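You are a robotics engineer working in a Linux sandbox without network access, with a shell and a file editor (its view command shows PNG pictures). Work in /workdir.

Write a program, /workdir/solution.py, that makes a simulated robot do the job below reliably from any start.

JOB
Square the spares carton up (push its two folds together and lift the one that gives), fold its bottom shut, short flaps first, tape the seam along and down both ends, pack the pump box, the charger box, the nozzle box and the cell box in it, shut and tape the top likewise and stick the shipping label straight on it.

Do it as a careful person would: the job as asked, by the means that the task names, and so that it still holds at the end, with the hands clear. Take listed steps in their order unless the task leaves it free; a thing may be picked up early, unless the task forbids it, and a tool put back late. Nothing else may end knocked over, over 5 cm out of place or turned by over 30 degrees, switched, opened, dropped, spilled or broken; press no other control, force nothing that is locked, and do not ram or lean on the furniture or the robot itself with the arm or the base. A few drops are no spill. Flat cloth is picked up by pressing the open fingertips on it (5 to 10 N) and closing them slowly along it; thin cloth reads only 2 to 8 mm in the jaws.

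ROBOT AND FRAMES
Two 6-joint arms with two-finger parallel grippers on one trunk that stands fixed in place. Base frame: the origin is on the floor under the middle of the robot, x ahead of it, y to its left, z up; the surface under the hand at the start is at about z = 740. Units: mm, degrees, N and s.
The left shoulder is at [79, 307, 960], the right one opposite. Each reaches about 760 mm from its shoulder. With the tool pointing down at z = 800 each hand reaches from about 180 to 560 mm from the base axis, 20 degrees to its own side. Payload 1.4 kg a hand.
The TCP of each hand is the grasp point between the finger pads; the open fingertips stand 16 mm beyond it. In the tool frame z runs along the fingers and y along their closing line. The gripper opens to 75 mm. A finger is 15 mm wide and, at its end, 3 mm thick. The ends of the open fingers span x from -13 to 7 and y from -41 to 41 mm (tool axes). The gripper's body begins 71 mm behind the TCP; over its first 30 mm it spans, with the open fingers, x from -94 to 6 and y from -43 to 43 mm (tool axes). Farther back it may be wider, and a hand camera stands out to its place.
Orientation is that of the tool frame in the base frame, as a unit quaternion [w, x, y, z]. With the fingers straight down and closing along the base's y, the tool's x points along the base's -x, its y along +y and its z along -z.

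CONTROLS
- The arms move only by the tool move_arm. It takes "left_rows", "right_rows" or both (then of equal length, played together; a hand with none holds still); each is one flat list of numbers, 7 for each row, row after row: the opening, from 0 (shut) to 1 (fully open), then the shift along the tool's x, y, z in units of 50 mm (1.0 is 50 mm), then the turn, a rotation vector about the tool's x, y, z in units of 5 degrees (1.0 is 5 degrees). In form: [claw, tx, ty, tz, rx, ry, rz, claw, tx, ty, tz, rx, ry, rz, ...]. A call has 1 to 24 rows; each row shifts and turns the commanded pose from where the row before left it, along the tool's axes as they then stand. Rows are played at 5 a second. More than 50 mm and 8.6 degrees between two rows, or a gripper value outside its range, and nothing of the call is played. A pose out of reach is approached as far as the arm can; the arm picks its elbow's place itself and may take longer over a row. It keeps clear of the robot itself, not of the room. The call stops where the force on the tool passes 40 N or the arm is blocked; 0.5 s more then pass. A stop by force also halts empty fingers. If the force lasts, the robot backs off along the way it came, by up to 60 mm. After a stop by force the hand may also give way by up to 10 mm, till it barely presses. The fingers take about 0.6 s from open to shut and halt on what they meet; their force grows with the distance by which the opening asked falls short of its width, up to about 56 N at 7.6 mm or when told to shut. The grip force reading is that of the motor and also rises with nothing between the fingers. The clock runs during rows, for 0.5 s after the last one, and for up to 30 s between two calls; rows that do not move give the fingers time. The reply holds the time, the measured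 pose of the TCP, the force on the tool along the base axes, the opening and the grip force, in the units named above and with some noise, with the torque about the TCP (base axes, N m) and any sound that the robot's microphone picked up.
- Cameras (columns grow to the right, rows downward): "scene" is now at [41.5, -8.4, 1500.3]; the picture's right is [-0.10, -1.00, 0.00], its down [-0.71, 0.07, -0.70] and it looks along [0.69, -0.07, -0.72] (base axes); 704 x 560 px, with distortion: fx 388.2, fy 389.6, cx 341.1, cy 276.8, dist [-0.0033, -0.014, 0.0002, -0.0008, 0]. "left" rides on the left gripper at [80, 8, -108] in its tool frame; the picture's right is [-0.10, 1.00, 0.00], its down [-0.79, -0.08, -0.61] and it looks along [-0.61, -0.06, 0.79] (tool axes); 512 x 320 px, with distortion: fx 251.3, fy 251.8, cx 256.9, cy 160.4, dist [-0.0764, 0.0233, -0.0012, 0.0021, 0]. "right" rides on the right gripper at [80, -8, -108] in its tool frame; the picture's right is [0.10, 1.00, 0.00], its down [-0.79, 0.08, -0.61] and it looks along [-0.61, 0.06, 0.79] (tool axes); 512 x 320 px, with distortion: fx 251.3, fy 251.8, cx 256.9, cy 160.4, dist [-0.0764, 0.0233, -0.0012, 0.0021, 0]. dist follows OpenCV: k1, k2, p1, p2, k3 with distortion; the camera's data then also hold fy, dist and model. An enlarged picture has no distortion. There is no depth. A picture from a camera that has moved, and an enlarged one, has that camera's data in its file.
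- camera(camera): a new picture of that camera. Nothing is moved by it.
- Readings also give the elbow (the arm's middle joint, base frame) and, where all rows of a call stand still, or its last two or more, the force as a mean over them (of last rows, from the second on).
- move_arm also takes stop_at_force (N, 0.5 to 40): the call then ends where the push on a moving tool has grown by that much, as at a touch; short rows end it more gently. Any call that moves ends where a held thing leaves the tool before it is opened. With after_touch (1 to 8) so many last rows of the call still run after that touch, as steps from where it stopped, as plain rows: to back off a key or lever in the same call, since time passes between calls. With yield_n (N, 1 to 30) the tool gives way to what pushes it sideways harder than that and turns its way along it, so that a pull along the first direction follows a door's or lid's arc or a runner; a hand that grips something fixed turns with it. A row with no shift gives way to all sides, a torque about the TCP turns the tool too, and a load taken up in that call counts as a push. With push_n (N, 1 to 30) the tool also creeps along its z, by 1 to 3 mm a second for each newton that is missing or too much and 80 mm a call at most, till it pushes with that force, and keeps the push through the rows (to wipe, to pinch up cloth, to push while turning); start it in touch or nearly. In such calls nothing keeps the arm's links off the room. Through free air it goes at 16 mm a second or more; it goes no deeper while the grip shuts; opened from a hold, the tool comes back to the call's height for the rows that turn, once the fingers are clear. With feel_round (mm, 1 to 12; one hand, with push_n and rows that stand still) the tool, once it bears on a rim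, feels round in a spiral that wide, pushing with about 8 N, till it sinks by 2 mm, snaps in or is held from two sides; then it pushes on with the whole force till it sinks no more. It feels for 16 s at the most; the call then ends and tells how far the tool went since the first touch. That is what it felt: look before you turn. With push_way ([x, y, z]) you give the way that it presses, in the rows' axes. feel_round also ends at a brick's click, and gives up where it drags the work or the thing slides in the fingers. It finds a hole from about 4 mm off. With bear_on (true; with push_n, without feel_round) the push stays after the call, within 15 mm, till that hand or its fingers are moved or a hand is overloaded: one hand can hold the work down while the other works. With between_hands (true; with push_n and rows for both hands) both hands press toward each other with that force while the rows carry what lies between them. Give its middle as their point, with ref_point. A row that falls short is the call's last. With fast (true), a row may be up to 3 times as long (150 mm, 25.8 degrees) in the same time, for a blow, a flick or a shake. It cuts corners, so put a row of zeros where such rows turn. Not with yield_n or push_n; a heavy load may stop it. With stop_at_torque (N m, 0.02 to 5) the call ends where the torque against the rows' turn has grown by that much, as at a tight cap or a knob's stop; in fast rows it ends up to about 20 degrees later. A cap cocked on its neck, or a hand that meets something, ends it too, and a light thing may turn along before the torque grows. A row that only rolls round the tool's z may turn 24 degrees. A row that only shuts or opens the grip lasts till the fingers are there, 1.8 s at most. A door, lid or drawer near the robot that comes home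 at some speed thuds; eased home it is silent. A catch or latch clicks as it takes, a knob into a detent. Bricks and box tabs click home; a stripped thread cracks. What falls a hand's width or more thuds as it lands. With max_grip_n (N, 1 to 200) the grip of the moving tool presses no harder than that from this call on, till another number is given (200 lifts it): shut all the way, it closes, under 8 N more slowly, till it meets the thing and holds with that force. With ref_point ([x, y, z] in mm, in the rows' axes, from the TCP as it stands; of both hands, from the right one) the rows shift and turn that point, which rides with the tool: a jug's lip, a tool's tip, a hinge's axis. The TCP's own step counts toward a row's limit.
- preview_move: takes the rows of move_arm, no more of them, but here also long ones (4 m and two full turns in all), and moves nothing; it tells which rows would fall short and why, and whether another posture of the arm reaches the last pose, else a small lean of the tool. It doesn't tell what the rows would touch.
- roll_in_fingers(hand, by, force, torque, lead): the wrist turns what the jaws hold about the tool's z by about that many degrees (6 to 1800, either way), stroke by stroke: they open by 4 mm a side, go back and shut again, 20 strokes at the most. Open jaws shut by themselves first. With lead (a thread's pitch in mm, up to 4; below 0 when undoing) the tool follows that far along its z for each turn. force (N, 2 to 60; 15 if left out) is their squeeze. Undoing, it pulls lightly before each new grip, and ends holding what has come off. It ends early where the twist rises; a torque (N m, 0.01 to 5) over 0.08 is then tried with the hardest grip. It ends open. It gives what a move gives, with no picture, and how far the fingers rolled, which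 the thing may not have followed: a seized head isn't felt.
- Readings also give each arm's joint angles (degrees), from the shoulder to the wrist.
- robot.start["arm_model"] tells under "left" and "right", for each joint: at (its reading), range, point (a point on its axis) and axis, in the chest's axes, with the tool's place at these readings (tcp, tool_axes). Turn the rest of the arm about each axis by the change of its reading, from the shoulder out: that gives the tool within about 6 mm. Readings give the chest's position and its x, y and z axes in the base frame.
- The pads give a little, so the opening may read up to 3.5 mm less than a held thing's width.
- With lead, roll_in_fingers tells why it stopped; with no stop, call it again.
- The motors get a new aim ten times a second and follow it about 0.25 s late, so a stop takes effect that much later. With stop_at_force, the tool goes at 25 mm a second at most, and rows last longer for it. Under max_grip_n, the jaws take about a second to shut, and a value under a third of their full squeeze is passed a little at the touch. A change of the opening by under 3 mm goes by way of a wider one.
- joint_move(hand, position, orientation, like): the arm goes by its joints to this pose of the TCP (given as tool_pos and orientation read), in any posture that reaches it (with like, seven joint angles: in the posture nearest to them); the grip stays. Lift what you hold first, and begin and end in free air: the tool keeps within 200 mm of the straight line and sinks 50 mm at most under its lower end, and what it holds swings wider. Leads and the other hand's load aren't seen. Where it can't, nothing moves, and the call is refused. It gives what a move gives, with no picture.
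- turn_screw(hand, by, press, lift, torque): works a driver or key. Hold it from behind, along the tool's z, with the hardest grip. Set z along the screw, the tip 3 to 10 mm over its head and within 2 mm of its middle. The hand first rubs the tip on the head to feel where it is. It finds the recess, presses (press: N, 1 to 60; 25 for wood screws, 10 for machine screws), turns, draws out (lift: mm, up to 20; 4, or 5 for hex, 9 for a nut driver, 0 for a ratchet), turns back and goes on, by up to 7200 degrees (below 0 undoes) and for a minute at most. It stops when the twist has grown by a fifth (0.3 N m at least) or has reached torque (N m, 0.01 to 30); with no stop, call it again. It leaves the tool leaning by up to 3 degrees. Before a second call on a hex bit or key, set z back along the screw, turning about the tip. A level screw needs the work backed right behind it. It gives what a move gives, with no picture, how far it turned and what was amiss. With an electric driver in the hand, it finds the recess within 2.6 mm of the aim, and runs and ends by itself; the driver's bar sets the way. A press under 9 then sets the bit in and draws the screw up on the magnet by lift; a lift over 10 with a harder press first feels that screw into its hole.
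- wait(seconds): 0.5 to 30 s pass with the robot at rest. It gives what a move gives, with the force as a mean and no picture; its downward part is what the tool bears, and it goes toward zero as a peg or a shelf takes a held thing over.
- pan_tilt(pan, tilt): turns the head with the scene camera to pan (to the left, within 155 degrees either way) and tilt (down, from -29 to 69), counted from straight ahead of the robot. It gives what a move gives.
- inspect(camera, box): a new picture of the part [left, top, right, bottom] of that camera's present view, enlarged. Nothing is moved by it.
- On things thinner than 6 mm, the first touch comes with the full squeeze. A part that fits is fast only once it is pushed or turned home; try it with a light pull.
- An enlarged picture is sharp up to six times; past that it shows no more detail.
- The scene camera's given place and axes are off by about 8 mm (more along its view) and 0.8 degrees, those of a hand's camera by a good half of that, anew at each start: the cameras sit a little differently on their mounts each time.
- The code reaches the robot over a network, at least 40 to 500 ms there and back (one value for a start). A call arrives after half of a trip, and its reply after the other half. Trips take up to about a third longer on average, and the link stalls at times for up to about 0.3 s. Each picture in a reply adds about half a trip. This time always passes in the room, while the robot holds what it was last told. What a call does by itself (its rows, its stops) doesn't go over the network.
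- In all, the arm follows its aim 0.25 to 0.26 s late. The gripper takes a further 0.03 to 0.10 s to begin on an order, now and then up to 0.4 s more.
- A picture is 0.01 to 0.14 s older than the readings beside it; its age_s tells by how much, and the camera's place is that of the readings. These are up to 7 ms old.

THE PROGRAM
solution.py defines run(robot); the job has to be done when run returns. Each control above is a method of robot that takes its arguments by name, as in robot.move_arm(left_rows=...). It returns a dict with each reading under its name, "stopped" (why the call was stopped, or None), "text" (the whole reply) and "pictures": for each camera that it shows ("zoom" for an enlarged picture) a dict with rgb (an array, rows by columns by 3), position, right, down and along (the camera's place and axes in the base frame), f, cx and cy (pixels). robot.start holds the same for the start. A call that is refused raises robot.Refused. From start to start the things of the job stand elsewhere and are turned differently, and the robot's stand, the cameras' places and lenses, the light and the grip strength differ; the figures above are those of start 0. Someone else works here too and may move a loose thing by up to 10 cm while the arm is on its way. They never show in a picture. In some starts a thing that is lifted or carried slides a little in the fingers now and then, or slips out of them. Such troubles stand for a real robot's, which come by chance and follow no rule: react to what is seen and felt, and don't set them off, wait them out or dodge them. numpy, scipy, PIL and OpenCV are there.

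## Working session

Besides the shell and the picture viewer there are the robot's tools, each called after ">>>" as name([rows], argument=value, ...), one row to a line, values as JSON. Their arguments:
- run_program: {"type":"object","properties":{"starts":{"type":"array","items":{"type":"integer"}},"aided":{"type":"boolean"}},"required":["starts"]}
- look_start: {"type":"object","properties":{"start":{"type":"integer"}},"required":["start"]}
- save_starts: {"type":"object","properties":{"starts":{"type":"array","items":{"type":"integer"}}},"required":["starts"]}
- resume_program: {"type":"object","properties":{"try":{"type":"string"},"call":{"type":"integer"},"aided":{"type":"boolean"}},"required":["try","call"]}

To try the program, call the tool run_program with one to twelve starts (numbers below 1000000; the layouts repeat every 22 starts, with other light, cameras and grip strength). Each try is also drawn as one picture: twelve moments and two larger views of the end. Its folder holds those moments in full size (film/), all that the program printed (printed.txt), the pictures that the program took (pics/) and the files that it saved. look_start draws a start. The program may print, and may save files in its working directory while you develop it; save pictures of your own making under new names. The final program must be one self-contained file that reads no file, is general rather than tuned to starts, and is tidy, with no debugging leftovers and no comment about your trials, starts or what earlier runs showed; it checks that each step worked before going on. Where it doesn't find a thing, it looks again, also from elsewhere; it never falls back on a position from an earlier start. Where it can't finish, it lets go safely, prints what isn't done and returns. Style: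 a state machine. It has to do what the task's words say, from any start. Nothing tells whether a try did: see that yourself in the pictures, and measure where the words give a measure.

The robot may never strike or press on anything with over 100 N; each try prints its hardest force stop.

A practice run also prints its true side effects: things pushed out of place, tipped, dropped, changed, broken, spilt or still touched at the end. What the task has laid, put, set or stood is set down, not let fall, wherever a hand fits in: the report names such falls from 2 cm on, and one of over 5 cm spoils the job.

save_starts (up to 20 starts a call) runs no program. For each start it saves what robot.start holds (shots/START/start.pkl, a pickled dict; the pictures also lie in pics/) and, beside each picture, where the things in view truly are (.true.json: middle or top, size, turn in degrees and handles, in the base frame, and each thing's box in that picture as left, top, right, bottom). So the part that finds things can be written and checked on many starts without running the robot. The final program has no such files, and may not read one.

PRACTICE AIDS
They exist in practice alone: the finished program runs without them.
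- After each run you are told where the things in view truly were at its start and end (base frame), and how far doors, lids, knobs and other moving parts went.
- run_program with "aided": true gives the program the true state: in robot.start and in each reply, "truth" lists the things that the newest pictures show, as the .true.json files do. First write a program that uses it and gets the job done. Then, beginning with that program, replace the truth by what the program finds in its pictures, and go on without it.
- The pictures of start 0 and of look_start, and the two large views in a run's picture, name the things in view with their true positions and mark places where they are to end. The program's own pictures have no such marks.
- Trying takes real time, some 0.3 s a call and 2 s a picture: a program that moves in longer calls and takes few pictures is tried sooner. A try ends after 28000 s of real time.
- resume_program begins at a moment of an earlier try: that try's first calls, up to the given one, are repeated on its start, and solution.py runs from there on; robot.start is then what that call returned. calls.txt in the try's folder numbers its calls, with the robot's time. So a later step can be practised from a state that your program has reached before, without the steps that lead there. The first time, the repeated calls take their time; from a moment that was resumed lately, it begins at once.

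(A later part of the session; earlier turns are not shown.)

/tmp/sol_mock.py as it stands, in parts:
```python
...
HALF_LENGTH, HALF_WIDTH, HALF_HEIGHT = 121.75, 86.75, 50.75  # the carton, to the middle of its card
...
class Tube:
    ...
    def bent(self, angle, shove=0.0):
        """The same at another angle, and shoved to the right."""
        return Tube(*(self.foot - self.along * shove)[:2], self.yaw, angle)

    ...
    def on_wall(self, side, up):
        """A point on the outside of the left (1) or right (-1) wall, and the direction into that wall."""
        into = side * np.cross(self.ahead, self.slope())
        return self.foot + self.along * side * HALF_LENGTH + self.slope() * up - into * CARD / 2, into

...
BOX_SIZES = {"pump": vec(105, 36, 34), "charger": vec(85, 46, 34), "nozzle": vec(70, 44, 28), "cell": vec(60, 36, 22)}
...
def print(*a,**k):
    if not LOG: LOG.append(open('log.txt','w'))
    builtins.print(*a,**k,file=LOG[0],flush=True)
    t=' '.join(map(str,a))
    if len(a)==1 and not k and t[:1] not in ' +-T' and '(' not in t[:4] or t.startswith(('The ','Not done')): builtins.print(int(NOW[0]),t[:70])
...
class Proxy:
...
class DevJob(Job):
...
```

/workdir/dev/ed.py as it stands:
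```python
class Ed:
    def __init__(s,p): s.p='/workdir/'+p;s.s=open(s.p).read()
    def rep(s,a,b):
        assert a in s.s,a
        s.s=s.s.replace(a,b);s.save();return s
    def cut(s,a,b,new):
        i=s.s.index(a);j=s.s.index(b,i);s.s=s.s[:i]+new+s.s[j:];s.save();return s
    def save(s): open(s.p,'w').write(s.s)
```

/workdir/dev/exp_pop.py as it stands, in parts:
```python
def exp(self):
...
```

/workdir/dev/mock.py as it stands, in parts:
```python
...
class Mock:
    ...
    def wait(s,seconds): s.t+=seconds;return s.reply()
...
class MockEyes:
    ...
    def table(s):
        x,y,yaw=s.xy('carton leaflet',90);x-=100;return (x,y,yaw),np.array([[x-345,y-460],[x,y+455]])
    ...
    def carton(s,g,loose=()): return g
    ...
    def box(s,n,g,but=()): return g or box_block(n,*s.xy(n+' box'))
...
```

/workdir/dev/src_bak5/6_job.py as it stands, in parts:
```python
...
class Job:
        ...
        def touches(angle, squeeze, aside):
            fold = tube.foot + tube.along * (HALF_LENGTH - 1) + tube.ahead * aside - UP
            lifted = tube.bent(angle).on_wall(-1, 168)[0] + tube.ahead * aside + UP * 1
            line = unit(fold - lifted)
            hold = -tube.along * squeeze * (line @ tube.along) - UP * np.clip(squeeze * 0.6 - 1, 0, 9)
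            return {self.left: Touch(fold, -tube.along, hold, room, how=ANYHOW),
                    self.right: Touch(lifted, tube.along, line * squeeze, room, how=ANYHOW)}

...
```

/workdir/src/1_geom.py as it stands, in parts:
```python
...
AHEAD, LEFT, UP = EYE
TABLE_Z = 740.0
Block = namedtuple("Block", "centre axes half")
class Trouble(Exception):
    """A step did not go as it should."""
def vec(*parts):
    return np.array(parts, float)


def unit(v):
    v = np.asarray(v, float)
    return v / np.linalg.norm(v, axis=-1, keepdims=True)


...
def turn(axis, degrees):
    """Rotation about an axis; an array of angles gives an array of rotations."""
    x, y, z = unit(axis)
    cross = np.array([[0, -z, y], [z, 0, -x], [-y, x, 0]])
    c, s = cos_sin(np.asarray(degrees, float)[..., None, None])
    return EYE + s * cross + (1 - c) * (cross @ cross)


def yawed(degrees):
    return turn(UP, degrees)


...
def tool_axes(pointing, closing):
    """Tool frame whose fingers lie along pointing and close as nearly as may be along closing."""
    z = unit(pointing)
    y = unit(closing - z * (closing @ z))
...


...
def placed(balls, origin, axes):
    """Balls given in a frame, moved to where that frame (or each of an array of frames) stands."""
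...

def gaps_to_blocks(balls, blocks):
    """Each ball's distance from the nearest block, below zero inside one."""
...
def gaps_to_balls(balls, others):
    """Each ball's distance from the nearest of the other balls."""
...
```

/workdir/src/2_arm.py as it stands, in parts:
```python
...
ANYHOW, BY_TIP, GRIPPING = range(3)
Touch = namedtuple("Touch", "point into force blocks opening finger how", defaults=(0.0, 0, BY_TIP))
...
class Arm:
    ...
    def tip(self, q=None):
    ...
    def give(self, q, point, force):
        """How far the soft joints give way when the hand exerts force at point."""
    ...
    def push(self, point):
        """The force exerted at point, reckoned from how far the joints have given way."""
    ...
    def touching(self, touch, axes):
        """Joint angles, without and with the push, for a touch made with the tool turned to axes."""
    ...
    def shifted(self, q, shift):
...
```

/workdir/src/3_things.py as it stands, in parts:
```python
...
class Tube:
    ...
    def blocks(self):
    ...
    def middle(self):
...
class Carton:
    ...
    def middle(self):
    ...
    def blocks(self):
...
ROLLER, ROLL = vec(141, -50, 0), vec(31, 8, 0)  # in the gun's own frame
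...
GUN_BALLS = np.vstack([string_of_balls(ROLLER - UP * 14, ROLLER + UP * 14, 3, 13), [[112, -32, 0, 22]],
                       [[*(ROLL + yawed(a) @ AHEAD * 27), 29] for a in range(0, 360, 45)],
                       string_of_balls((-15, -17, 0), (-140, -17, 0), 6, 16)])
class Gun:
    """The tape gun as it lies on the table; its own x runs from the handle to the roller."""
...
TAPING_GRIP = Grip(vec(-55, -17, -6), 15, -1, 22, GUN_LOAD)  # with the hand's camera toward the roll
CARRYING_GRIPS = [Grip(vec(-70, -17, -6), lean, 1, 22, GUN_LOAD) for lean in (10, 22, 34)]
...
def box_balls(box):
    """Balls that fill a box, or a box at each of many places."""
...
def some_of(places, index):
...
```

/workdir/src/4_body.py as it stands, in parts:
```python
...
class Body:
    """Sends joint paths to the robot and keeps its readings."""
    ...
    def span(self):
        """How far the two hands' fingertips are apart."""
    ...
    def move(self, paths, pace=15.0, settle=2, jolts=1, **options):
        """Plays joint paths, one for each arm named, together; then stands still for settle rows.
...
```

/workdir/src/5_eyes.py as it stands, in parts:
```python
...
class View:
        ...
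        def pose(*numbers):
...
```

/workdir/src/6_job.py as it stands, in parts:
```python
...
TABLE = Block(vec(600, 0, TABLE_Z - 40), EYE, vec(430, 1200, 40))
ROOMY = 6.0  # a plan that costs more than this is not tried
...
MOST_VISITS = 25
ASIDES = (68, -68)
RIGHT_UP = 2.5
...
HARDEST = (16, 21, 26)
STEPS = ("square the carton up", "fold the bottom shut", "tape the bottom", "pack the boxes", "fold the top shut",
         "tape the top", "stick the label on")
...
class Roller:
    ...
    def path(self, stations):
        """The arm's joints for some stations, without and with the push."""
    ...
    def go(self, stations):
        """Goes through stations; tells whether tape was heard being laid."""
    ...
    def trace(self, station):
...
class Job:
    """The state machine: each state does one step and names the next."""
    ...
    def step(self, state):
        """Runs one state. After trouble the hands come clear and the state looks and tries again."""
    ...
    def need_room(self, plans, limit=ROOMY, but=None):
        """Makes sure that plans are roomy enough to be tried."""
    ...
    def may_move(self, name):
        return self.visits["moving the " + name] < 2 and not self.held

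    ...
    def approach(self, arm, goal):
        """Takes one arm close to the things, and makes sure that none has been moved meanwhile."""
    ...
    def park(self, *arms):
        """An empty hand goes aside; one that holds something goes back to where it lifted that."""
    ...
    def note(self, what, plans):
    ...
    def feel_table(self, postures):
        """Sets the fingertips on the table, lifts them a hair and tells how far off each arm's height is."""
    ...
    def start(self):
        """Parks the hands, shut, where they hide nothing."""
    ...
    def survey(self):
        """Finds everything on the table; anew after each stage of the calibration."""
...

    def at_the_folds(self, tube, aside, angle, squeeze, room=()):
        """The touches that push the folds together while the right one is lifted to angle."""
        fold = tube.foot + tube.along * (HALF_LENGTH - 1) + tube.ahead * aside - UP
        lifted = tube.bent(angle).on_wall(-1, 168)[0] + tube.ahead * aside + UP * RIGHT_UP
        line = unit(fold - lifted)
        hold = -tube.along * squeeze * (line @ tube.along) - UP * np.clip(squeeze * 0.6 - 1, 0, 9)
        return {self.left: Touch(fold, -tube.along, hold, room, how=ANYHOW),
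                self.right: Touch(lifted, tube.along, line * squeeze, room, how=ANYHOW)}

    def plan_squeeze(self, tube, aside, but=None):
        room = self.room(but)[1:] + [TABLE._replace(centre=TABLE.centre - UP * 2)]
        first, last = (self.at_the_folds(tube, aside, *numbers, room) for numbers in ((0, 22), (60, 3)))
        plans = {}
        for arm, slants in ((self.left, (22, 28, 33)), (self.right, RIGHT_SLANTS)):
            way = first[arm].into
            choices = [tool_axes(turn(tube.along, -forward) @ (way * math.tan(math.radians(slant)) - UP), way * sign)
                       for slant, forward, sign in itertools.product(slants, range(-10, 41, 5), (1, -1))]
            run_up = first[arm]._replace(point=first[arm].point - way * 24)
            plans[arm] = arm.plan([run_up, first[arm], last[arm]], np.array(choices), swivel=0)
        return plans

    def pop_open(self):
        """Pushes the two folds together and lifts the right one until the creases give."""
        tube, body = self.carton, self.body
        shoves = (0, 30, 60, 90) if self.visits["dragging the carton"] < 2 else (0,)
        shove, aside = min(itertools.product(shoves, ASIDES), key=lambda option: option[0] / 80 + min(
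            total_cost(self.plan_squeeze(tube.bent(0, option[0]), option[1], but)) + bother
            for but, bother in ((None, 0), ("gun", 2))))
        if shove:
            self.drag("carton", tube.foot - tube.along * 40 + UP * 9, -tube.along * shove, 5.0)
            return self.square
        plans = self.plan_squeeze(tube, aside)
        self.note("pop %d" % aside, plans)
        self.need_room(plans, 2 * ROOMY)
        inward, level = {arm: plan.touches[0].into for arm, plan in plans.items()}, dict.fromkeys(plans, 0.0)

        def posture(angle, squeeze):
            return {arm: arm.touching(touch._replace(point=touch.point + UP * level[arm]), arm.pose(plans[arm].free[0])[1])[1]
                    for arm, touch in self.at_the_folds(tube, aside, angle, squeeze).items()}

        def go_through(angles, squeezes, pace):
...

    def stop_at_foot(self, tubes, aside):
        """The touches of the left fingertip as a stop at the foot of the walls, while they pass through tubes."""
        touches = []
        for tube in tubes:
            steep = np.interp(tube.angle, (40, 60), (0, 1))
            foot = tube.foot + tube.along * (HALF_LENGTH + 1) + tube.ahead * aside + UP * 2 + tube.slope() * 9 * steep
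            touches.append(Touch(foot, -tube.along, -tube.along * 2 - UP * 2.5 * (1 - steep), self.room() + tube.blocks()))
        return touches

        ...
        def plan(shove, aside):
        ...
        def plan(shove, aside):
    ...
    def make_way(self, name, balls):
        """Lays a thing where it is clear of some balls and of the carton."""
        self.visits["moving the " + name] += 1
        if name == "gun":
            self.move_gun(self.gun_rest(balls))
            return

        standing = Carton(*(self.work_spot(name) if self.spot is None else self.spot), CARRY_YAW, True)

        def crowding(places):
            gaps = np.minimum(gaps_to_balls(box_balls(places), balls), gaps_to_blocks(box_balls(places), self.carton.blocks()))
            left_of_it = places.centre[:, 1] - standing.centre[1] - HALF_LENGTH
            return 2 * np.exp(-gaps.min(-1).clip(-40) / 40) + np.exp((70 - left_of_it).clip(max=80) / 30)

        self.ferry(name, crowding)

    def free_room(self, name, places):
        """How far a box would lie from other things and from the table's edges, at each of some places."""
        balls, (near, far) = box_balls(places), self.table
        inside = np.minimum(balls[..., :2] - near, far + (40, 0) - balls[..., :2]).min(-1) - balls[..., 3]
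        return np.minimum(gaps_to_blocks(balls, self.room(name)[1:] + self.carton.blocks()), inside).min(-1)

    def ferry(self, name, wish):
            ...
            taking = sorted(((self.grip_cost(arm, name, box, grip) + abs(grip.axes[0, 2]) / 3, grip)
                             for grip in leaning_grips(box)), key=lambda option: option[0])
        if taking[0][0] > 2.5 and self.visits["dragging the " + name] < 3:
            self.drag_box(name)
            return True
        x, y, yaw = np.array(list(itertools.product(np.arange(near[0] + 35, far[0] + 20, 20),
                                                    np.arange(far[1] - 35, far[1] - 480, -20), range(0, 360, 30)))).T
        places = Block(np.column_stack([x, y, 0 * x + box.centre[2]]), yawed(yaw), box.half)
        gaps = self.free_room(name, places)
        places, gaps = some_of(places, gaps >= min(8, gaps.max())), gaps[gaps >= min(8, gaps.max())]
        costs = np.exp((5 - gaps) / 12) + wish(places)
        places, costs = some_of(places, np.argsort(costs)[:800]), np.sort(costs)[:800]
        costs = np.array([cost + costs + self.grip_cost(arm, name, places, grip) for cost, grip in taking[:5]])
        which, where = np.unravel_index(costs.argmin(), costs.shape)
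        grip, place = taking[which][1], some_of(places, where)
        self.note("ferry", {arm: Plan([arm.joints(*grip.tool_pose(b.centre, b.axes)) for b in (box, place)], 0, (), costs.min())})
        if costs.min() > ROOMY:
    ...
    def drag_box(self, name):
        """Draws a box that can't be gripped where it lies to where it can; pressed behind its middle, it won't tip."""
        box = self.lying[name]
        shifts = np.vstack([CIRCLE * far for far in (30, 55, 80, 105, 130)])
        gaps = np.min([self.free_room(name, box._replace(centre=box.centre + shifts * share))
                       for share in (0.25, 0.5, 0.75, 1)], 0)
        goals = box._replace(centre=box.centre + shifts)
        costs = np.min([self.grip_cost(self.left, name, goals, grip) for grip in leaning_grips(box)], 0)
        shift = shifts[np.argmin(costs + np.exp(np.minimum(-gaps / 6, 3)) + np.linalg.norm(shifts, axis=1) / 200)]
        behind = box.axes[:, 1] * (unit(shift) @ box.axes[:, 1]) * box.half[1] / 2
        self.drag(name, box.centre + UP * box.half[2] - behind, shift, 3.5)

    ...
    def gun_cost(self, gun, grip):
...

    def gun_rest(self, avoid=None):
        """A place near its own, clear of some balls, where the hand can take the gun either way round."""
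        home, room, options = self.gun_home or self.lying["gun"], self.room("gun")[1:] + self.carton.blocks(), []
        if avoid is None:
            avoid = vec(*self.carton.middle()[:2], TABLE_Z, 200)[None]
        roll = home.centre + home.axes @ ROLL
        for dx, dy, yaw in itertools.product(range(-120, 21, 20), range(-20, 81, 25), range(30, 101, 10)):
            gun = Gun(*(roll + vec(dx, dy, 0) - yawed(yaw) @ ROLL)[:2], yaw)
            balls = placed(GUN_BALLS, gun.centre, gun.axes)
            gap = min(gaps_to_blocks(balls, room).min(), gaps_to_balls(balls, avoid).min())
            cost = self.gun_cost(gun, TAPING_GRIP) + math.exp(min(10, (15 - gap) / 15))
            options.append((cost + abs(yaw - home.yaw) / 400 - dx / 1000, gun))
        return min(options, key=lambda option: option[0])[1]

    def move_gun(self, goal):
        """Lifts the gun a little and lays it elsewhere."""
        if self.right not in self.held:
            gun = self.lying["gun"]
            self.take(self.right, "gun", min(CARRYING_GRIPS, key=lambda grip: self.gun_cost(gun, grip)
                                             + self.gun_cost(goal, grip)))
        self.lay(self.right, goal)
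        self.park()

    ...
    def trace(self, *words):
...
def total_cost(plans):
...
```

```bash
cd /workdir; cat runs/091_start9/log.txt | cut -c1-200; sed -n '/^class Gun/,$p' src/3_things.py
```

```text
resume 314.9 317.4 pop_open
== exp 317 cel(9 -7 -1)
pum(8 -5 -0) cha(8 -7 -1) noz(10 -4 -1)   see tube [ 508.4 -209.4] yaw -5.1 ang 0.3 err [ 9 -4  0 -2]
  plan pop (22, 15, 35, 15) -68 l 1.00 (-34,40)-(-34,40) r 1.07 (58,50)-(58,50)
     corners (lead, up) left [[1.2, 10.0], [-4.1, 7.4], [4.1, 2.6], [-1.2, 0.0]]
     corners (lead, up) right [[-3.6, 2.3], [1.1, 5.9], [-1.1, 0.0], [3.6, 3.7]]
     up 6 h [3.2 6.3] [3. 8.] span 401 8:4 11:11
     up 7 h [4.1 4.9] [2.2 8.1] span 394 8:2 11:2 14:2 18:2 22:16
     up 8 h [0.8 8.4] [0.8 8.1] span 404 8:10
     up 9 h [0.5 8.3] [1.7 8.1] span 403 8:10
     up 10 h [1.2 9.1] [1.6 9.8] span 405 8:9
     up 12 h [ 1.3 14.2] [ 1.7 22.5] span 355
class Gun:
    """The tape gun as it lies on the table; its own x runs from the handle to the roller."""

    def __init__(self, x, y, yaw):
        self.centre, self.yaw, self.axes = vec(x, y, TABLE_Z + 29), yaw, yawed(yaw)

    def blocks(self):
        parts = ((ROLL, (54, 54, 29)), ((120, -38, 0), (34, 25, 29)), ((-78, -17, 0), (76, 13, 17)))
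        return [Block(self.centre + self.axes @ middle, self.axes, vec(*half)) for middle, half in parts]


class Grip:
    """Where the tool sits on a thing, in the thing's own frame; the thing's x leans the fingers, its y is pinched."""

    def __init__(self, place, lean, side, width, load):
        c, s = cos_sin(lean)
        self.place, self.axes, self.width = place, tool_axes(AHEAD * s - UP * c, LEFT * side), width
        self.load = Load(placed(load.balls, -place @ self.axes, self.axes.T), load.weight,
                         (load.middle - place) @ self.axes, width)

    def tool_pose(self, centre, axes):
        return centre + axes @ self.place, axes @ self.axes

    def thing_pose(self, place, axes):
        axes = axes @ self.axes.T
        return place - axes @ self.place, axes

    def as_found(self, tool_pose, thing_pose):
        grip, (centre, axes) = copy.copy(self), thing_pose
        grip.place, grip.axes = (tool_pose[0] - centre) @ axes, axes.T @ tool_pose[1]
        return grip


GUN_LOAD = Load(GUN_BALLS, 4.8, vec(25, 0, -3))
TAPING_GRIP = Grip(vec(-55, -17, -6), 15, -1, 22, GUN_LOAD)  # with the hand's camera toward the roll
CARRYING_GRIPS = [Grip(vec(-70, -17, -6), lean, 1, 22, GUN_LOAD) for lean in (10, 22, 34)]


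def taping_axes(along, tilt):
    """The gun's axes as it rolls along a direction, roller down, its handle tilted forward by tilt."""
    c, s = cos_sin(tilt)
    x, y = -UP * c - along * s, UP * s - along * c
    return np.column_stack([x, y, np.cross(x, y)])


BOX_SIZES = {"pump": vec(105, 36, 34), "charger": vec(85, 46, 34), "nozzle": vec(70, 44, 28), "cell": vec(60, 36, 22)}
LABEL_SIZE = vec(114, 76)
LABEL_Z = 815.0


def box_block(name, x, y, yaw, floor=TABLE_Z):
    return Block(vec(x, y, floor + BOX_SIZES[name][2] / 2), yawed(yaw), BOX_SIZES[name] / 2)


def box_balls(box):
    """Balls that fill a box, or a box at each of many places."""
    length, width, height = box.half
    radius = min(width, height)
    reach = AHEAD * (length - radius)
    return placed(np.vstack([string_of_balls(LEFT * y - reach, LEFT * y + reach, 4, radius)
                             for y in (width - radius, radius - width)]), box.centre, box.axes)


def some_of(places, index):
    return places._replace(centre=places.centre[index], axes=places.axes[index])


def box_grip(half, lean, side, depth):
    """A grip across the middle of a box of that half size, with the fingertips depth below its top."""
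    c, s = cos_sin(lean)
    place = UP * (half[2] - depth) - (AHEAD * s - UP * c) * FINGERTIP[2]
    load = Load(box_balls(Block(np.zeros(3), EYE, half)), half.prod() * 8e-5, np.zeros(3))
    return Grip(place, lean, side, 2 * half[1], load)


def leaning_grips(box):
    return [box_grip(box.half, lean, side, 18) for lean in range(-45, 46, 15) for side in (1, -1)]


def blocks_of(thing):
    return [thing] if isinstance(thing, Block) else thing.blocks()


def box_corners(block):
    return block.centre + np.array(list(itertools.product((-1, 1), repeat=3))) * block.half @ block.axes.T


def over_table(xs, ys, height):
    """The corners of a space over the table."""
    return np.array(list(itertools.product(xs, ys, (TABLE_Z, TABLE_Z + height))))


def leaflet_blocks(x, y, yaw):
    """The leaflet's easel, from the middle of its foot."""
    leaning = yawed(yaw) @ turn(LEFT, 20)
    return [Block(vec(x, y, TABLE_Z) + leaning @ vec(40, 0, 141), leaning, vec(40, 210, 141))]


def feeder_block(label):
    return Block(label.centre + label.axes @ vec(26, 0, -38), label.axes, vec(59, 60, 37))


def label_block(x, y, yaw, height=LABEL_Z):
    return Block(vec(x, y, height), yawed(yaw), vec(*LABEL_SIZE / 2, 0))


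def gun_tape_parts(centre, axes):
    """The corners of the roll, of the tape between it and the roller, of the roller, and of the roller's black end."""
    ribbon = np.array([(77.8, 34.9, 0), (130.2, -56.2, 0)])
    parts = [np.vstack([part - UP * 24, part + UP * 24]) for part in (ROLL + CIRCLE * 54, ribbon, ROLLER + CIRCLE * 13)]
    return [centre + part @ axes.T for part in parts + [ROLLER + CIRCLE * ROLLER_RADIUS + UP * 26]]


def gun_red_parts(centre, axes):
    """The corners of the roll's hub and of the handle."""
    hub = ROLL + CIRCLE * 35.7 + UP * 27
    handle = np.vstack([vec(x, -17, 0) + CIRCLE[:, (2, 0, 1)] * (0, 13.4, 18.8) for x in (-154, -30)])
    return [centre + part @ axes.T for part in (hub, handle)]
```

```bash
cd /workdir; export OMP_NUM_THREADS=1 OPENBLAS_NUM_THREADS=1; cat dev/mock.py; python3 - <<'E'
import sys;sys.path.insert(0,'dev')
from ed import Ed
e=Ed('src/6_job.py')
e.cut('ASIDES = (68, -68)','STEPS = (','''CREASE_HEIGHTS = (8.5, 7.0, 9.5, 5.5)  # of the right fingertip over the table, when its corner meets the crease
''')
e.cut('    def at_the_folds(','    def stop_at_foot(','''    def at_the_folds(self, tube, aside, angle, squeeze, room=()):
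        """The touches that push the folds together while the right one is lifted to angle."""
        fold = tube.foot + tube.along * (HALF_LENGTH - 1) + tube.ahead * aside - UP
        lifted = tube.bent(angle).on_wall(-1, 168)[0] + tube.ahead * aside + UP * CREASE_HEIGHTS[0]
        line = unit(fold - lifted)
        hold = -tube.along * squeeze * (line @ tube.along) - UP * np.clip(squeeze * 0.6 - 1, 0, 9)
        return {self.left: Touch(fold, -tube.along, hold, room, how=ANYHOW),
                self.right: Touch(lifted, tube.along, line * squeeze, room, how=ANYHOW)}

    def plan_squeeze(self, tube, aside, but=None):
        """The fingertips lead with their lower corners: a push that misses the creases only locks the walls."""
        room = self.room(but)[1:] + [TABLE._replace(centre=TABLE.centre - UP * 2)]
        first, last = (self.at_the_folds(tube, aside, *numbers, room) for numbers in ((0, 17), (60, 3)))
        plans = {}
        for arm, slants, rolls in ((self.left, (22, 28, 33), (15, 25)), (self.right, (28, 35), (5, 15, 25))):
            way, choices = first[arm].into, []
            for slant, roll, forward, sign in itertools.product(slants, rolls, range(0, 46, 5), (1, -1)):
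                fingers = turn(tube.along, -forward) @ (way * math.tan(math.radians(slant)) - UP)
                choices.append(tool_axes(fingers, way * sign) @ yawed(-arm.side * roll))
            run_up = first[arm]._replace(point=first[arm].point - way * 24)
            plans[arm] = arm.plan([run_up, first[arm], last[arm]], np.array(choices), swivel=0)
        return plans

    def pop_open(self):
        """Pushes the two folds together and lifts the right one until the creases give."""
        tube, body, right, options = self.carton, self.body, self.right, []
        for but, aside in itertools.product([None] + list(filter(self.may_move, self.lying)), (0, -34, 34, -68, 68)):
            if not options or min(option[0] for option in options) > 2.5 + 2 * bool(but):
                plans = self.plan_squeeze(tube, aside, but)
                options.append((total_cost(plans) + 2 * bool(but), aside, plans))
        _, aside, plans = min(options, key=lambda option: option[0])
        self.note("pop %d" % aside, plans)
        self.need_room(plans, 2 * ROOMY)
        inward, level = {arm: plan.touches[0].into for arm, plan in plans.items()}, dict.fromkeys(plans, 0.0)

        def posture(angle, squeeze):
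            return {arm: arm.touching(touch._replace(point=touch.point + UP * level[arm]), arm.pose(plans[arm].free[0])[1])[1]
                    for arm, touch in self.at_the_folds(tube, aside, angle, squeeze).items()}

        def go_through(angles, squeezes, pace):
            steps = [posture(*numbers) for numbers in zip(angles, squeezes)]
            body.move({arm: [step[arm] for step in steps] for arm in plans}, pace=pace, jolts=0)
            self.trace("pop", angles[-1], max(squeezes), body.span(), right.tip()[2] - height)
            return body.span()

        def beside():
            return {arm: arm.shifted(q, -inward[arm] * 24) for arm, q in posture(0, 0).items()}

        for arm, q in beside().items():
            arm.opening = 0.0
            self.approach(arm, arm.shifted(q, UP * 40))
        level = self.feel_table(beside())
        height = TABLE_Z + level[right] + CREASE_HEIGHTS[self.visits["squeezing"] % len(CREASE_HEIGHTS)]
        level[right] = height - TABLE_Z - CREASE_HEIGHTS[0]
        self.visits["squeezing"] += 1
        self.lost.update(BOX_SIZES)
        for _ in range(3):
            body.move({right: beside()[right]}, pace=6.0, settle=1)
            go_through((0, 0), (0, 3), 5.0)
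            miss = height - right.tip()[2]
            if abs(miss) < 1.3:
                break
            level[right] += 0.7 * np.clip(miss, -4, 4)
        flat = go_through((0, 0), (6, 9), 6.0)
        if flat < 2 * (HALF_LENGTH + HALF_WIDTH) - 30:
            raise Trouble("a finger has slipped off its fold")
        for hardest in (14, 20):
            angles = range(0, 31, 6)
            if go_through(angles, np.interp(angles, (12, 30), (hardest, 11)), 12.0) < flat - 6:
                break
            go_through((15, 0), (9, 9), 12.0)
        else:
            go_through((0,), (0,), 10.0)
            raise Trouble("the creases do not give")
        for angle, squeeze in ((36, 11.0), (42, 10.0), (48, 9.0), (54, 8.0), (60, 3.0)):
            if right.push(right.tip()) @ unit(self.left.tip() - right.tip()) < 0.6 * squeeze:
                break
            go_through((angle,), (squeeze,), 10.0)
        go_through((min(60, angle + 9),), (3,), 12.0)
        body.wait(4)
        go_through((20,), (0,), 10.0)
        self.carton = tube.bent(20)
        body.move({arm: arm.shifted(arm.told, UP * 25 - inward[arm] * 35) for arm in plans}, pace=10.0)
        self.park()
        return self.square

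''')
E
sed -n 1,20p dev/t60.py
```

```text
"""kinematic mock: python3 mock.py layouts... ; uses ../solution.py (dev build)"""
import sys,json,pickle,os,time,io,contextlib
os.chdir('/tmp');exec(compile(open('/workdir/solution.py').read(),'solution.py','exec'))
def layout(s):
    d={}
    for cam in ('left','right','scene'):
        T=json.load(open(f'/workdir/shots/{s}/pics/000_{cam}.true.json'));T=T['things'] if isinstance(T,dict) else T
        d.update({t['name']:t for t in T})
    f=f'/workdir/runs/039_start{s+22}/log.pkl'
    if os.path.exists(f): d.update(pickle.load(open(f,'rb'))['truth'])
    tb=true_carton(type('P',(),dict(truth={k:dict(v,at=0) for k,v in d.items()}))(),Tube(0,0,0,0))
    sh=d.get('folded teal t-shirt',dict(centre=[257,446]))['centre'];sx=round((sh[0]-7)/50)*50+7;sy=round((sh[1]+4)/50)*50-4
    d.setdefault('carton leaflet',dict(name='carton leaflet',centre=[sx+382,sy-631,873],yaw=-90))
    d.setdefault('red tape gun',dict(name='red tape gun',centre=[tb.foot[0]+69+(60 if s==8 else 0),tb.foot[1]-406,769],yaw=10))
    return d,tb
class Mock:
    class Refused(Exception): pass
    def __init__(s,lay):
        s.A={n:Arm(n) for n in('left','right')};st=pickle.load(open(f'/workdir/shots/{lay}/start.pkl','rb'))
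        s.q={n:np.delete(np.array(st[n+'_joint angles']),2) for n in s.A};s.w={n:75. for n in s.A};s.t=0;s.held={n:False for n in s.A};s.truth,s.tube=layout(lay);s.start=s.reply();s.start['truth']=list(s.truth.values())
    def reply(s):
        r=dict(t=round(s.t,1),stopped=None,text='',heard='rip')
        for n in s.A: r[n+'_joint angles']=np.insert(s.q[n],2,0).tolist();r[n+'_grip_width']=s.w[n]
        return r
    def move_arm(s,**k):
        for n,A in s.A.items():
            if n+'_rows' in k:
                p,R=A.pose(s.q[n]);rows=np.reshape(k[n+'_rows'],(-1,7));assert len(rows)<=24
                for r in rows:
                    assert np.linalg.norm(r[1:4])<=1 and np.linalg.norm(r[4:])*5<=8.6 and 0<=r[0]<=1,r
                    p=p+R@r[1:4]*50;R=R@rotation_of(r[4:]*5)
                s.q[n]=A.joints(p,R);s.w[n]=r[0]*75 if r[0] else (s.w[n]-26 if 'max_grip_n' in k else s.w[n] if s.held[n] else 0);s.held[n]=not r[0] and(s.held[n] or 'max_grip_n' in k)
                if 'max_grip_n' in k and not r[0]: pass
        s.t+=len(rows)*.2+.7;return s.reply()
    def wait(s,seconds): s.t+=seconds;return s.reply()
    def __getattr__(s,k): return lambda **kw:s.reply()
class MockEyes:
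    def __init__(s,body):
        s.body=body;s.T=body.robot.r.truth;s.sightings=[];s.wide=type('W',(),dict(place=vec(41,-8,1500)))
    def xy(s,n,d=0): return (*s.T[n]['centre'][:2],s.T[n]['yaw']+d)
    def table(s):
        x,y,yaw=s.xy('carton leaflet',90);x-=100;return (x,y,yaw),np.array([[x-345,y-460],[x,y+455]])
    def label(s,g): return label_block(*s.xy('shipping label',90))
    def carton(s,g,loose=()): return g
    def tube(s,g): return g or s.body.robot.r.tube
    def missing(s,things): return []
    def taped(s,c): return True
    def grip_on_gun(s,a): return TAPING_GRIP
    def still_there(s,c): return False
    def box(s,n,g,but=()): return g or box_block(n,*s.xy(n+' box'))
    def stuck_label(s,c): return Block(c.top+c.across*LABEL_ASIDE,yawed(c.yaw-90),vec(57,38,0))
    def packed_box(s,n,g,c): return g
    def gun(s,g): return g or Gun(*s.xy('red tape gun'))
    def sight(s,arm,on=False): s.sightings.append((on,));return True
    def calibrate(s): return 30
if os.path.exists('/workdir/dev/mock_extra.py'): exec(open('/workdir/dev/mock_extra.py').read())
def go(lay):
    P=Proxy(Mock(lay));job=DevJob(P);job.eyes=MockEyes(job.body);state=job.start;job.sink=lambda *a:True;out=[];t0=time.time();job.trace=lambda *a:None;job.mock=True
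    job.note=(lambda w,p:(max(x.cost for x in p.values())>1.6 or w in('drag',os.environ.get('W'))) and out.append('%s:%s'%(w,'/'.join('%.1f'%min(x.cost,99) for x in sorted(p.items(),key=lambda i:i[0].name) for x in x[1:])))) if len(LAYS)>1 else job.note
    globals()['print']=builtins.print
    if len(LAYS)>1: globals()['print']=lambda *a,**k:out.append('<'+' '.join(map(str,a)).replace(' is in the way','').replace('the ','')+'>')
    try:
        for _ in range(150):
            if not state or state.__name__==UNTIL: break
            if job.visits[state.__name__]>14: raise Trouble('loop')
            state=job.step(state)
    except (Trouble,Halt) as e: out.append('TROUBLE %s %s'%(state.__name__,e))
    __import__('builtins').print(lay,job.spot,'%ds %dcalls %.0fcpu'%(P.t,P.n,time.time()-t0),' '.join(out),flush=True)
LAYS=[int(a) for a in sys.argv[1:]] or list(range(22))
if __name__=='__main__':
    if len(LAYS)==1: go(LAYS[0])
    else:
        import multiprocessing as mp
        with mp.Pool(2) as p: p.map(go,LAYS,1)
exec(open('/workdir/dev/t37.py').read().split("\nif __name__")[0])
from PIL import Image
import json
def loadjob(run,k=-1):
    sv=pickle.load(open(f'/workdir/runs/{run}/states.pkl','rb'))
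    t,name,d,truth=sv[k] if isinstance(k,int) else [x for x in sv if x[1]==k[0]][k[1]]
    P=Proxy(Dummy());job=DevJob(P);job.eyes=DevEyes(job.body);undump(d,job,P);P.truth=truth;return job
def pic(f,job):
    p=json.load(open(f[:-4]+'.json'));p['rgb']=np.array(Image.open(f).convert('RGB'));return View(p,job.eyes.mount,job.eyes.tone),p['rgb'].copy()
if __name__=='__main__':
    job=loadjob('080_start103',('pack',1));v,im=pic('/workdir/runs/082_start103/pics/653_zoom.png',job)
    im=cv2.resize(im,None,fx=2,fy=2);im=(255*(im/255.)**.6).astype(np.uint8)
    R=job.right;q=vec(21.6,39,98.7,36.7,89.4,-69.4);place,axes,pts,lines=R.chain(q)
    P=lambda p:tuple((v.pixels(p)*2).astype(int).tolist())
    ax=lines[4]*np.sign(lines[4][0]);print(pts[4],ax,lines[3])
    for d in range(-40,101,20):
        ring=pts[4]+ax*d+28*np.array([turn(ax,a)@lines[3] for a in range(0,360,15)])
        cv2.polylines(im,[(v.pixels(ring)*2).astype(np.int32)],True,(255,255,0) if d else (255,0,0),1);cv2.putText(im,str(d),P(pts[4]+ax*d),0,.5,(0,255,0))
    for s in job.carton.sheets(): cv2.polylines(im,[(v.pixels(s)*2).astype(np.int32)],True,(0,255,255),1)
    cv2.circle(im,P(pts[3]),6,(255,0,0),-1)
```

```bash
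cd /workdir; export OMP_NUM_THREADS=1 OPENBLAS_NUM_THREADS=1; python3 - <<'E'
import sys;sys.path.insert(0,'dev')
from ed import Ed
e=Ed('src/6_job.py')
e.rep("UP * np.clip(squeeze * 0.6 - 1, 0, 9)","UP * np.clip(squeeze * 0.5, 1.5, 8)")
e.rep("body.move({right: beside()[right]}, pace=6.0, settle=1)","body.move(beside(), pace=6.0, settle=1)")
E
python3 dev/build.py; cat > dev/t76.py <<'E'
import sys;sys.argv=sys.argv[:1]
exec(open('/workdir/dev/mock.py').read().split("def go(lay)")[0])
import builtins;pr=builtins.print
for lay in range(22):
    P=Proxy(Mock(lay));job=DevJob(P);job.eyes=MockEyes(job.body);job.eyes.sightings=[(True,)];job.start();job.survey();t0=time.time()
    g=job.lying['gun']
    pr(lay,job.carton.foot[:2],'%.0f'%job.carton.yaw,'gun',g.centre[:2],g.yaw,job.table[:,1],' '.join('%4.1f/%4.1f '%(min(99,p[job.left].cost),min(99,p[job.right].cost)) for a in(0,-34,34,-68,68) for p in[job.plan_squeeze(job.carton,a)]),'%.1fs'%(time.time()-t0))
E
python3 dev/t76.py
```

```text
0 [ 475. -250.] 0 gun [ 544. -656.] 10.0 [-795.  120.]  0.7/ 1.7  19.1/ 1.8   0.2/ 5.2   0.8/ 2.0   0.5/14.3  0.2s
1 [366. -72.] 12 gun [ 529. -532.] 12.0 [-649.  266.]  0.2/ 0.9   0.3/ 1.0   0.7/ 0.8   1.9/ 1.1  99.0/ 0.7  0.2s
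2 [ 475. -200.] 0 gun [ 544. -606.] 10.0 [-745.  170.]  6.9/ 1.4  99.0/ 1.5  99.0/ 4.8   5.9/ 1.6  99.0/13.9  0.2s
3 [ 475. -200.] 0 gun [ 544. -606.] 10.0 [-745.  170.]  0.1/ 1.4   0.1/ 1.5   0.1/ 4.8   0.7/ 1.6   0.2/13.9  0.2s
4 [ 346. -161.] 11 gun [ 454. -535.] -4.0 [-686.  229.]  4.7/ 7.2  44.3/ 4.2   0.8/99.0  40.2/ 3.9   3.2/99.0  0.2s
5 [ 476. -155.] 12 gun [ 682. -558.] 12.0 [-651.  264.]  0.8/ 1.4   0.3/ 1.6   0.8/ 1.2   0.3/ 1.7   0.5/ 1.6  0.2s
6 [ 518. -122.] -4 gun [ 566. -486.] -1.0 [-634.  281.]  0.2/ 1.9   0.3/ 1.4   0.7/10.8   0.7/ 0.9   0.8/99.0  0.2s
7 [ 485. -156.] 0 gun [ 584. -570.] 13.0 [-686.  229.]  0.5/ 0.9  99.0/ 0.9   0.1/ 0.8  99.0/ 0.9   0.1/ 2.3  0.2s
8 [ 404. -274.] 4 gun [ 533. -680.] 10 [-775.  140.]  1.0/ 2.3   1.3/ 2.4   0.4/ 2.2   0.6/ 2.6   0.5/ 2.6  0.2s
9 [ 499. -205.] -5 gun [ 666. -637.] 10.0 [-748.  167.] 30.7/ 0.8  12.1/ 1.0  31.5/ 0.7   1.0/ 1.1  17.5/ 0.5  0.2s
10 [ 482. -132.] 1 gun [ 498. -489.] 3.0 [-627.  288.]  0.3/99.0   0.6/ 8.5   0.1/99.0   3.3/ 2.7   0.1/99.0  0.2s
11 [446. -67.] -3 gun [ 515. -473.] 10 [-595  320]  0.1/ 0.1   0.4/ 0.1   0.1/ 0.7  25.0/ 0.1   7.4/10.4  0.2s
12 [497. -66.] -3 gun [ 566. -472.] 10 [-595  320]  0.1/ 0.1   0.4/ 0.1   0.2/ 0.7  24.6/ 0.1   0.6/10.4  0.2s
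13 [ 475. -150.] 0 gun [ 544. -556.] 10 [-695  220]  1.7/ 0.9   4.8/ 1.1   0.7/ 4.4   1.6/ 1.0   0.5/13.5  0.1s
14 [ 475.  -146.6] 0 gun [ 544.  -552.6] 10 [-695  220] 99.0/ 0.9  17.4/ 1.0  99.0/ 4.3   2.9/ 0.9   0.7/13.4  0.1s
15 [ 475. -200.] 0 gun [ 544. -606.] 10 [-745  170]  0.1/ 1.4   0.2/ 1.5   0.1/ 4.8   0.7/ 1.6   0.1/13.9  0.2s
16 [ 475. -200.] 0 gun [ 544. -606.] 10 [-745  170]  0.1/ 1.4   0.1/ 1.5   0.1/ 4.8   0.1/ 1.6  91.5/13.9  0.2s
17 [ 328. -101.] 0 gun [ 397. -507.] 10 [-628.  287.]  0.2/ 1.8   0.7/ 1.9   0.1/ 5.0   3.3/ 1.7   1.6/14.0  0.2s
18 [425. -50.] 0 gun [ 494. -456.] 10 [-595  320]  0.2/ 0.2   0.1/ 0.3   1.1/ 3.9   0.1/ 0.2   0.4/13.2  0.2s
19 [ 425. -200.] 0 gun [ 494. -606.] 10 [-745  170]  0.8/ 1.7   0.3/ 1.8  14.0/ 5.1   0.3/ 1.8  14.4/14.2  0.2s
20 [ 476. -236.] 2 gun [ 545. -642.] 10 [-745  170]  0.2/ 1.9   0.4/ 1.8   1.4/ 5.7   1.8/ 2.0   2.4/30.4  0.2s
21 [ 525. -100.] 0 gun [ 594. -506.] 10 [-645  270] 99.0/ 0.2  50.8/ 0.3   0.3/ 3.9   0.3/ 0.2   0.2/13.2  0.2s
```

```bash
cd /workdir; export OMP_NUM_THREADS=1 OPENBLAS_NUM_THREADS=1; python3 - <<'E'
import sys;sys.path.insert(0,'dev')
from ed import Ed
e=Ed('src/6_job.py')
e.rep('''self.visits["moving the " + name] < 2 and''','''self.visits["moving the " + name] < 3 and''')
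e.rep("self.move_gun(self.gun_rest(balls))","self.move_gun(self.gun_aside(balls))")
e.rep('''    def free_room(self, name, places):
        """How far a box would lie from other things and from the table's edges, at each of some places."""
        balls, (near, far) = box_balls(places), self.table
''','''    def free_room(self, name, balls):
        """How far a thing would lie from the others and from the table's edges; balls fill it at each of some places."""
        near, far = self.table
''')
e.rep("gaps = self.free_room(name, places)","gaps = self.free_room(name, box_balls(places))")
e.rep("self.free_room(name, box._replace(centre=box.centre + shifts * share))","self.free_room(name, box_balls(box._replace(centre=box.centre + shifts * share)))")
e.cut('    def gun_rest(self, avoid=None):','    def move_gun(','''    def gun_aside(self, avoid):
        """A place for the gun that is well clear of some balls and of the carton."""
        gun, (near, far) = self.lying["gun"], self.table
        x, y, yaw = np.array(list(itertools.product(np.arange(near[0], far[0], 25), near[1] + np.arange(30, 260, 15),
                                                    range(-45, 91, 15)))).T
        places = Block(np.column_stack([x, y, 0 * x + gun.centre[2]]), yawed(yaw), None)
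        balls = placed(GUN_BALLS, places.centre, places.axes)
        costs = (np.exp((-self.free_room("gun", balls) / 8).clip(max=10)) + np.abs(yaw - gun.yaw) / 300
                 + np.exp(((22 - gaps_to_balls(balls, avoid).min(-1)) / 14).clip(max=10))
                 + 3 * np.exp(-gaps_to_blocks(balls, self.carton.blocks()).min(-1).clip(0) / 90))
        best = np.argsort(costs)[:600]
        costs = costs[best] + np.min([self.gun_cost(gun, grip) + self.gun_cost(some_of(places, best), grip)
                                      for grip in CARRYING_GRIPS], 0)
        return Gun(*(numbers[best[costs.argmin()]] for numbers in (x, y, yaw)))

    def gun_rest(self):
        """A place near its own, clear of the carton, where the hand can take the gun either way round."""
        home, room, options = self.gun_home or self.lying["gun"], self.room("gun")[1:] + self.carton.blocks(), []
        avoid, roll = vec(*self.carton.middle()[:2], TABLE_Z, 200)[None], home.centre + home.axes @ ROLL
        for dx, dy, yaw in itertools.product(range(-120, 21, 20), range(-20, 81, 25), range(30, 101, 10)):
            gun = Gun(*(roll + vec(dx, dy, 0) - yawed(yaw) @ ROLL)[:2], yaw)
            balls = placed(GUN_BALLS, gun.centre, gun.axes)
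            gap = min(gaps_to_blocks(balls, room).min(), gaps_to_balls(balls, avoid).min())
            cost = self.gun_cost(gun, TAPING_GRIP) + math.exp(min(10, (15 - gap) / 15))
            options.append((cost + abs(yaw - home.yaw) / 400 - dx / 1000, gun))
        return min(options, key=lambda option: option[0])[1]

''')
E
grep -n "GUN_BALLS\|^ROLL" src/3_things.py | head -4; cat > dev/mock_extra.py <<'E'
_mg=Job.move_gun
def mg(s,goal): print('gun->%d,%d,%d'%(*goal.centre[:2],goal.yaw)) if s.to_do==list(STEPS) else 0;_mg(s,goal)
Job.move_gun=mg
Body.span=lambda s:SPAN.pop(0) if SPAN else np.linalg.norm(s.left.tip()-s.right.tip())
SPAN=[]
_po=Job.pop_open
def pop_open(s):
    Body.span=lambda b:(lambda z:415-max(0,z-760))(b.right.tip()[2]);
    try: return _po(s)
    finally: Body.span=lambda s:np.linalg.norm(s.left.tip()-s.right.tip())
Job.pop_open=pop_open
E
python3 dev/build.py UNTIL=fold_short; time python3 dev/mock.py 2>&1 | cut -c1-260 | sort -n
```

```text
122:ROLLER, ROLL = vec(141, -50, 0), vec(31, 8, 0)  # in the gun's own frame
123:ROLLER_RADIUS = 12.5
124:GUN_BALLS = np.vstack([string_of_balls(ROLLER - UP * 14, ROLLER + UP * 14, 3, 13), [[112, -32, 0, 22]],
162:GUN_LOAD = Load(GUN_BALLS, 4.8, vec(25, 0, -3))
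0 [ 420. -280.] 428s 149calls 15cpu pop 0:0.7/1.7 carry:0.0/3.6 <stand: carton is not between hands> carry:0.0/3.6 <stand: carton is not between hands> carry:0.0/3.6 <stand: carton is not between hands> TROUBLE stand 
1 [ 387. -150.] 446s 158calls 8cpu <raise_walls: gun> <gun->437,-559,0> <raise_walls: pump> <stand: carton is not between hands> <stand: carton is not between hands> <stand: carton is not between hands> TROUBLE stand 
2 [ 420. -250.] 444s 161calls 6cpu <pop_open: charger> <raise_walls: pump>
3 [ 420. -150.] 442s 158calls 6cpu <raise_walls: pump> <stand: carton is not between hands> <stand: carton is not between hands> <stand: carton is not between hands> TROUBLE stand 
4 [ 340. -160.] 443s 158calls 21cpu pop 34:0.8/1.7 <pop_open: gun> <gun->415,-626,0> pop 34:0.8/2.0 carry:0.2/2.2 <stand: carton is not between hands> carry:0.2/2.2 <stand: carton is not between hands> carry:0.2/2.2 <stand: carton is not between hands> TROUBLE
5 [ 447. -150.] 433s 153calls 15cpu <stand: carton is not between hands> <stand: carton is not between hands> <stand: carton is not between hands> TROUBLE stand 
6 [ 439. -150.] 441s 155calls 14cpu pop 0:0.2/1.9 <pop_open: gun> <gun->554,-559,0> <stand: carton is not between hands> <stand: carton is not between hands> <stand: carton is not between hands> TROUBLE stand 
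7 [ 420. -170.] 413s 148calls 8cpu <stand: carton is not between hands> <stand: carton is not between hands> <stand: carton is not between hands> TROUBLE stand 
8 [ 420. -270.] 392s 139calls 14cpu pop 34:0.4/2.2 carry:0.1/4.7
9 [ 462. -210.] 432s 150calls 17cpu <stand: carton is not between hands> <stand: carton is not between hands> <stand: carton is not between hands> TROUBLE stand 
10 [ 420. -150.] 430s 155calls 8cpu <pop_open: gun> <gun->523,-552,0> <stand: carton is not between hands> <stand: carton is not between hands> <stand: carton is not between hands> TROUBLE stand 
11 [ 420. -150.] 369s 132calls 3cpu 
12 [ 420. -150.] 418s 150calls 7cpu <stand: carton is not between hands> <stand: carton is not between hands> <stand: carton is not between hands> TROUBLE stand 
13 [ 420. -160.] 432s 155calls 16cpu <stand: carton is not between hands> <stand: carton is not between hands> <stand: carton is not between hands> TROUBLE stand 
14 [ 420. -150.] 452s 162calls 15cpu pop -68:2.9/0.9 <pop_open: pump> <stand: carton is not between hands> <stand: carton is not between hands> <stand: carton is not between hands> TROUBLE stand 
15 [ 420. -200.] 416s 148calls 6cpu <stand: carton is not between hands> <stand: carton is not between hands> <stand: carton is not between hands> TROUBLE stand 
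16 [ 420. -180.] 419s 149calls 7cpu <stand: carton is not between hands> <stand: carton is not between hands> <stand: carton is not between hands> TROUBLE stand 
17 [ 334. -150.] 401s 139calls 4cpu pop 0:0.2/1.8 <stand: carton is not between hands> <stand: carton is not between hands> <stand: carton is not between hands> TROUBLE stand 
18 [ 394. -150.] 399s 142calls 6cpu <raise_walls: cell>
19 [ 394. -200.] 428s 150calls 13cpu pop -34:0.3/1.8 <stand: carton is not between hands> <stand: carton is not between hands> <stand: carton is not between hands> TROUBLE stand 
20 [ 420. -220.] 432s 153calls 16cpu pop 0:0.2/1.9 carry:0.1/2.0 <stand: carton is not between hands> carry:0.1/2.0 <stand: carton is not between hands> carry:0.1/2.0 <stand: carton is not between hands> TROUBLE stand 
21 [ 454. -150.] 425s 149calls 17cpu <stand: carton is not between hands> <stand: carton is not between hands> <stand: carton is not between hands> TROUBLE stand 
real	2m6.299s
user	3m49.473s
sys	0m4.632s
```

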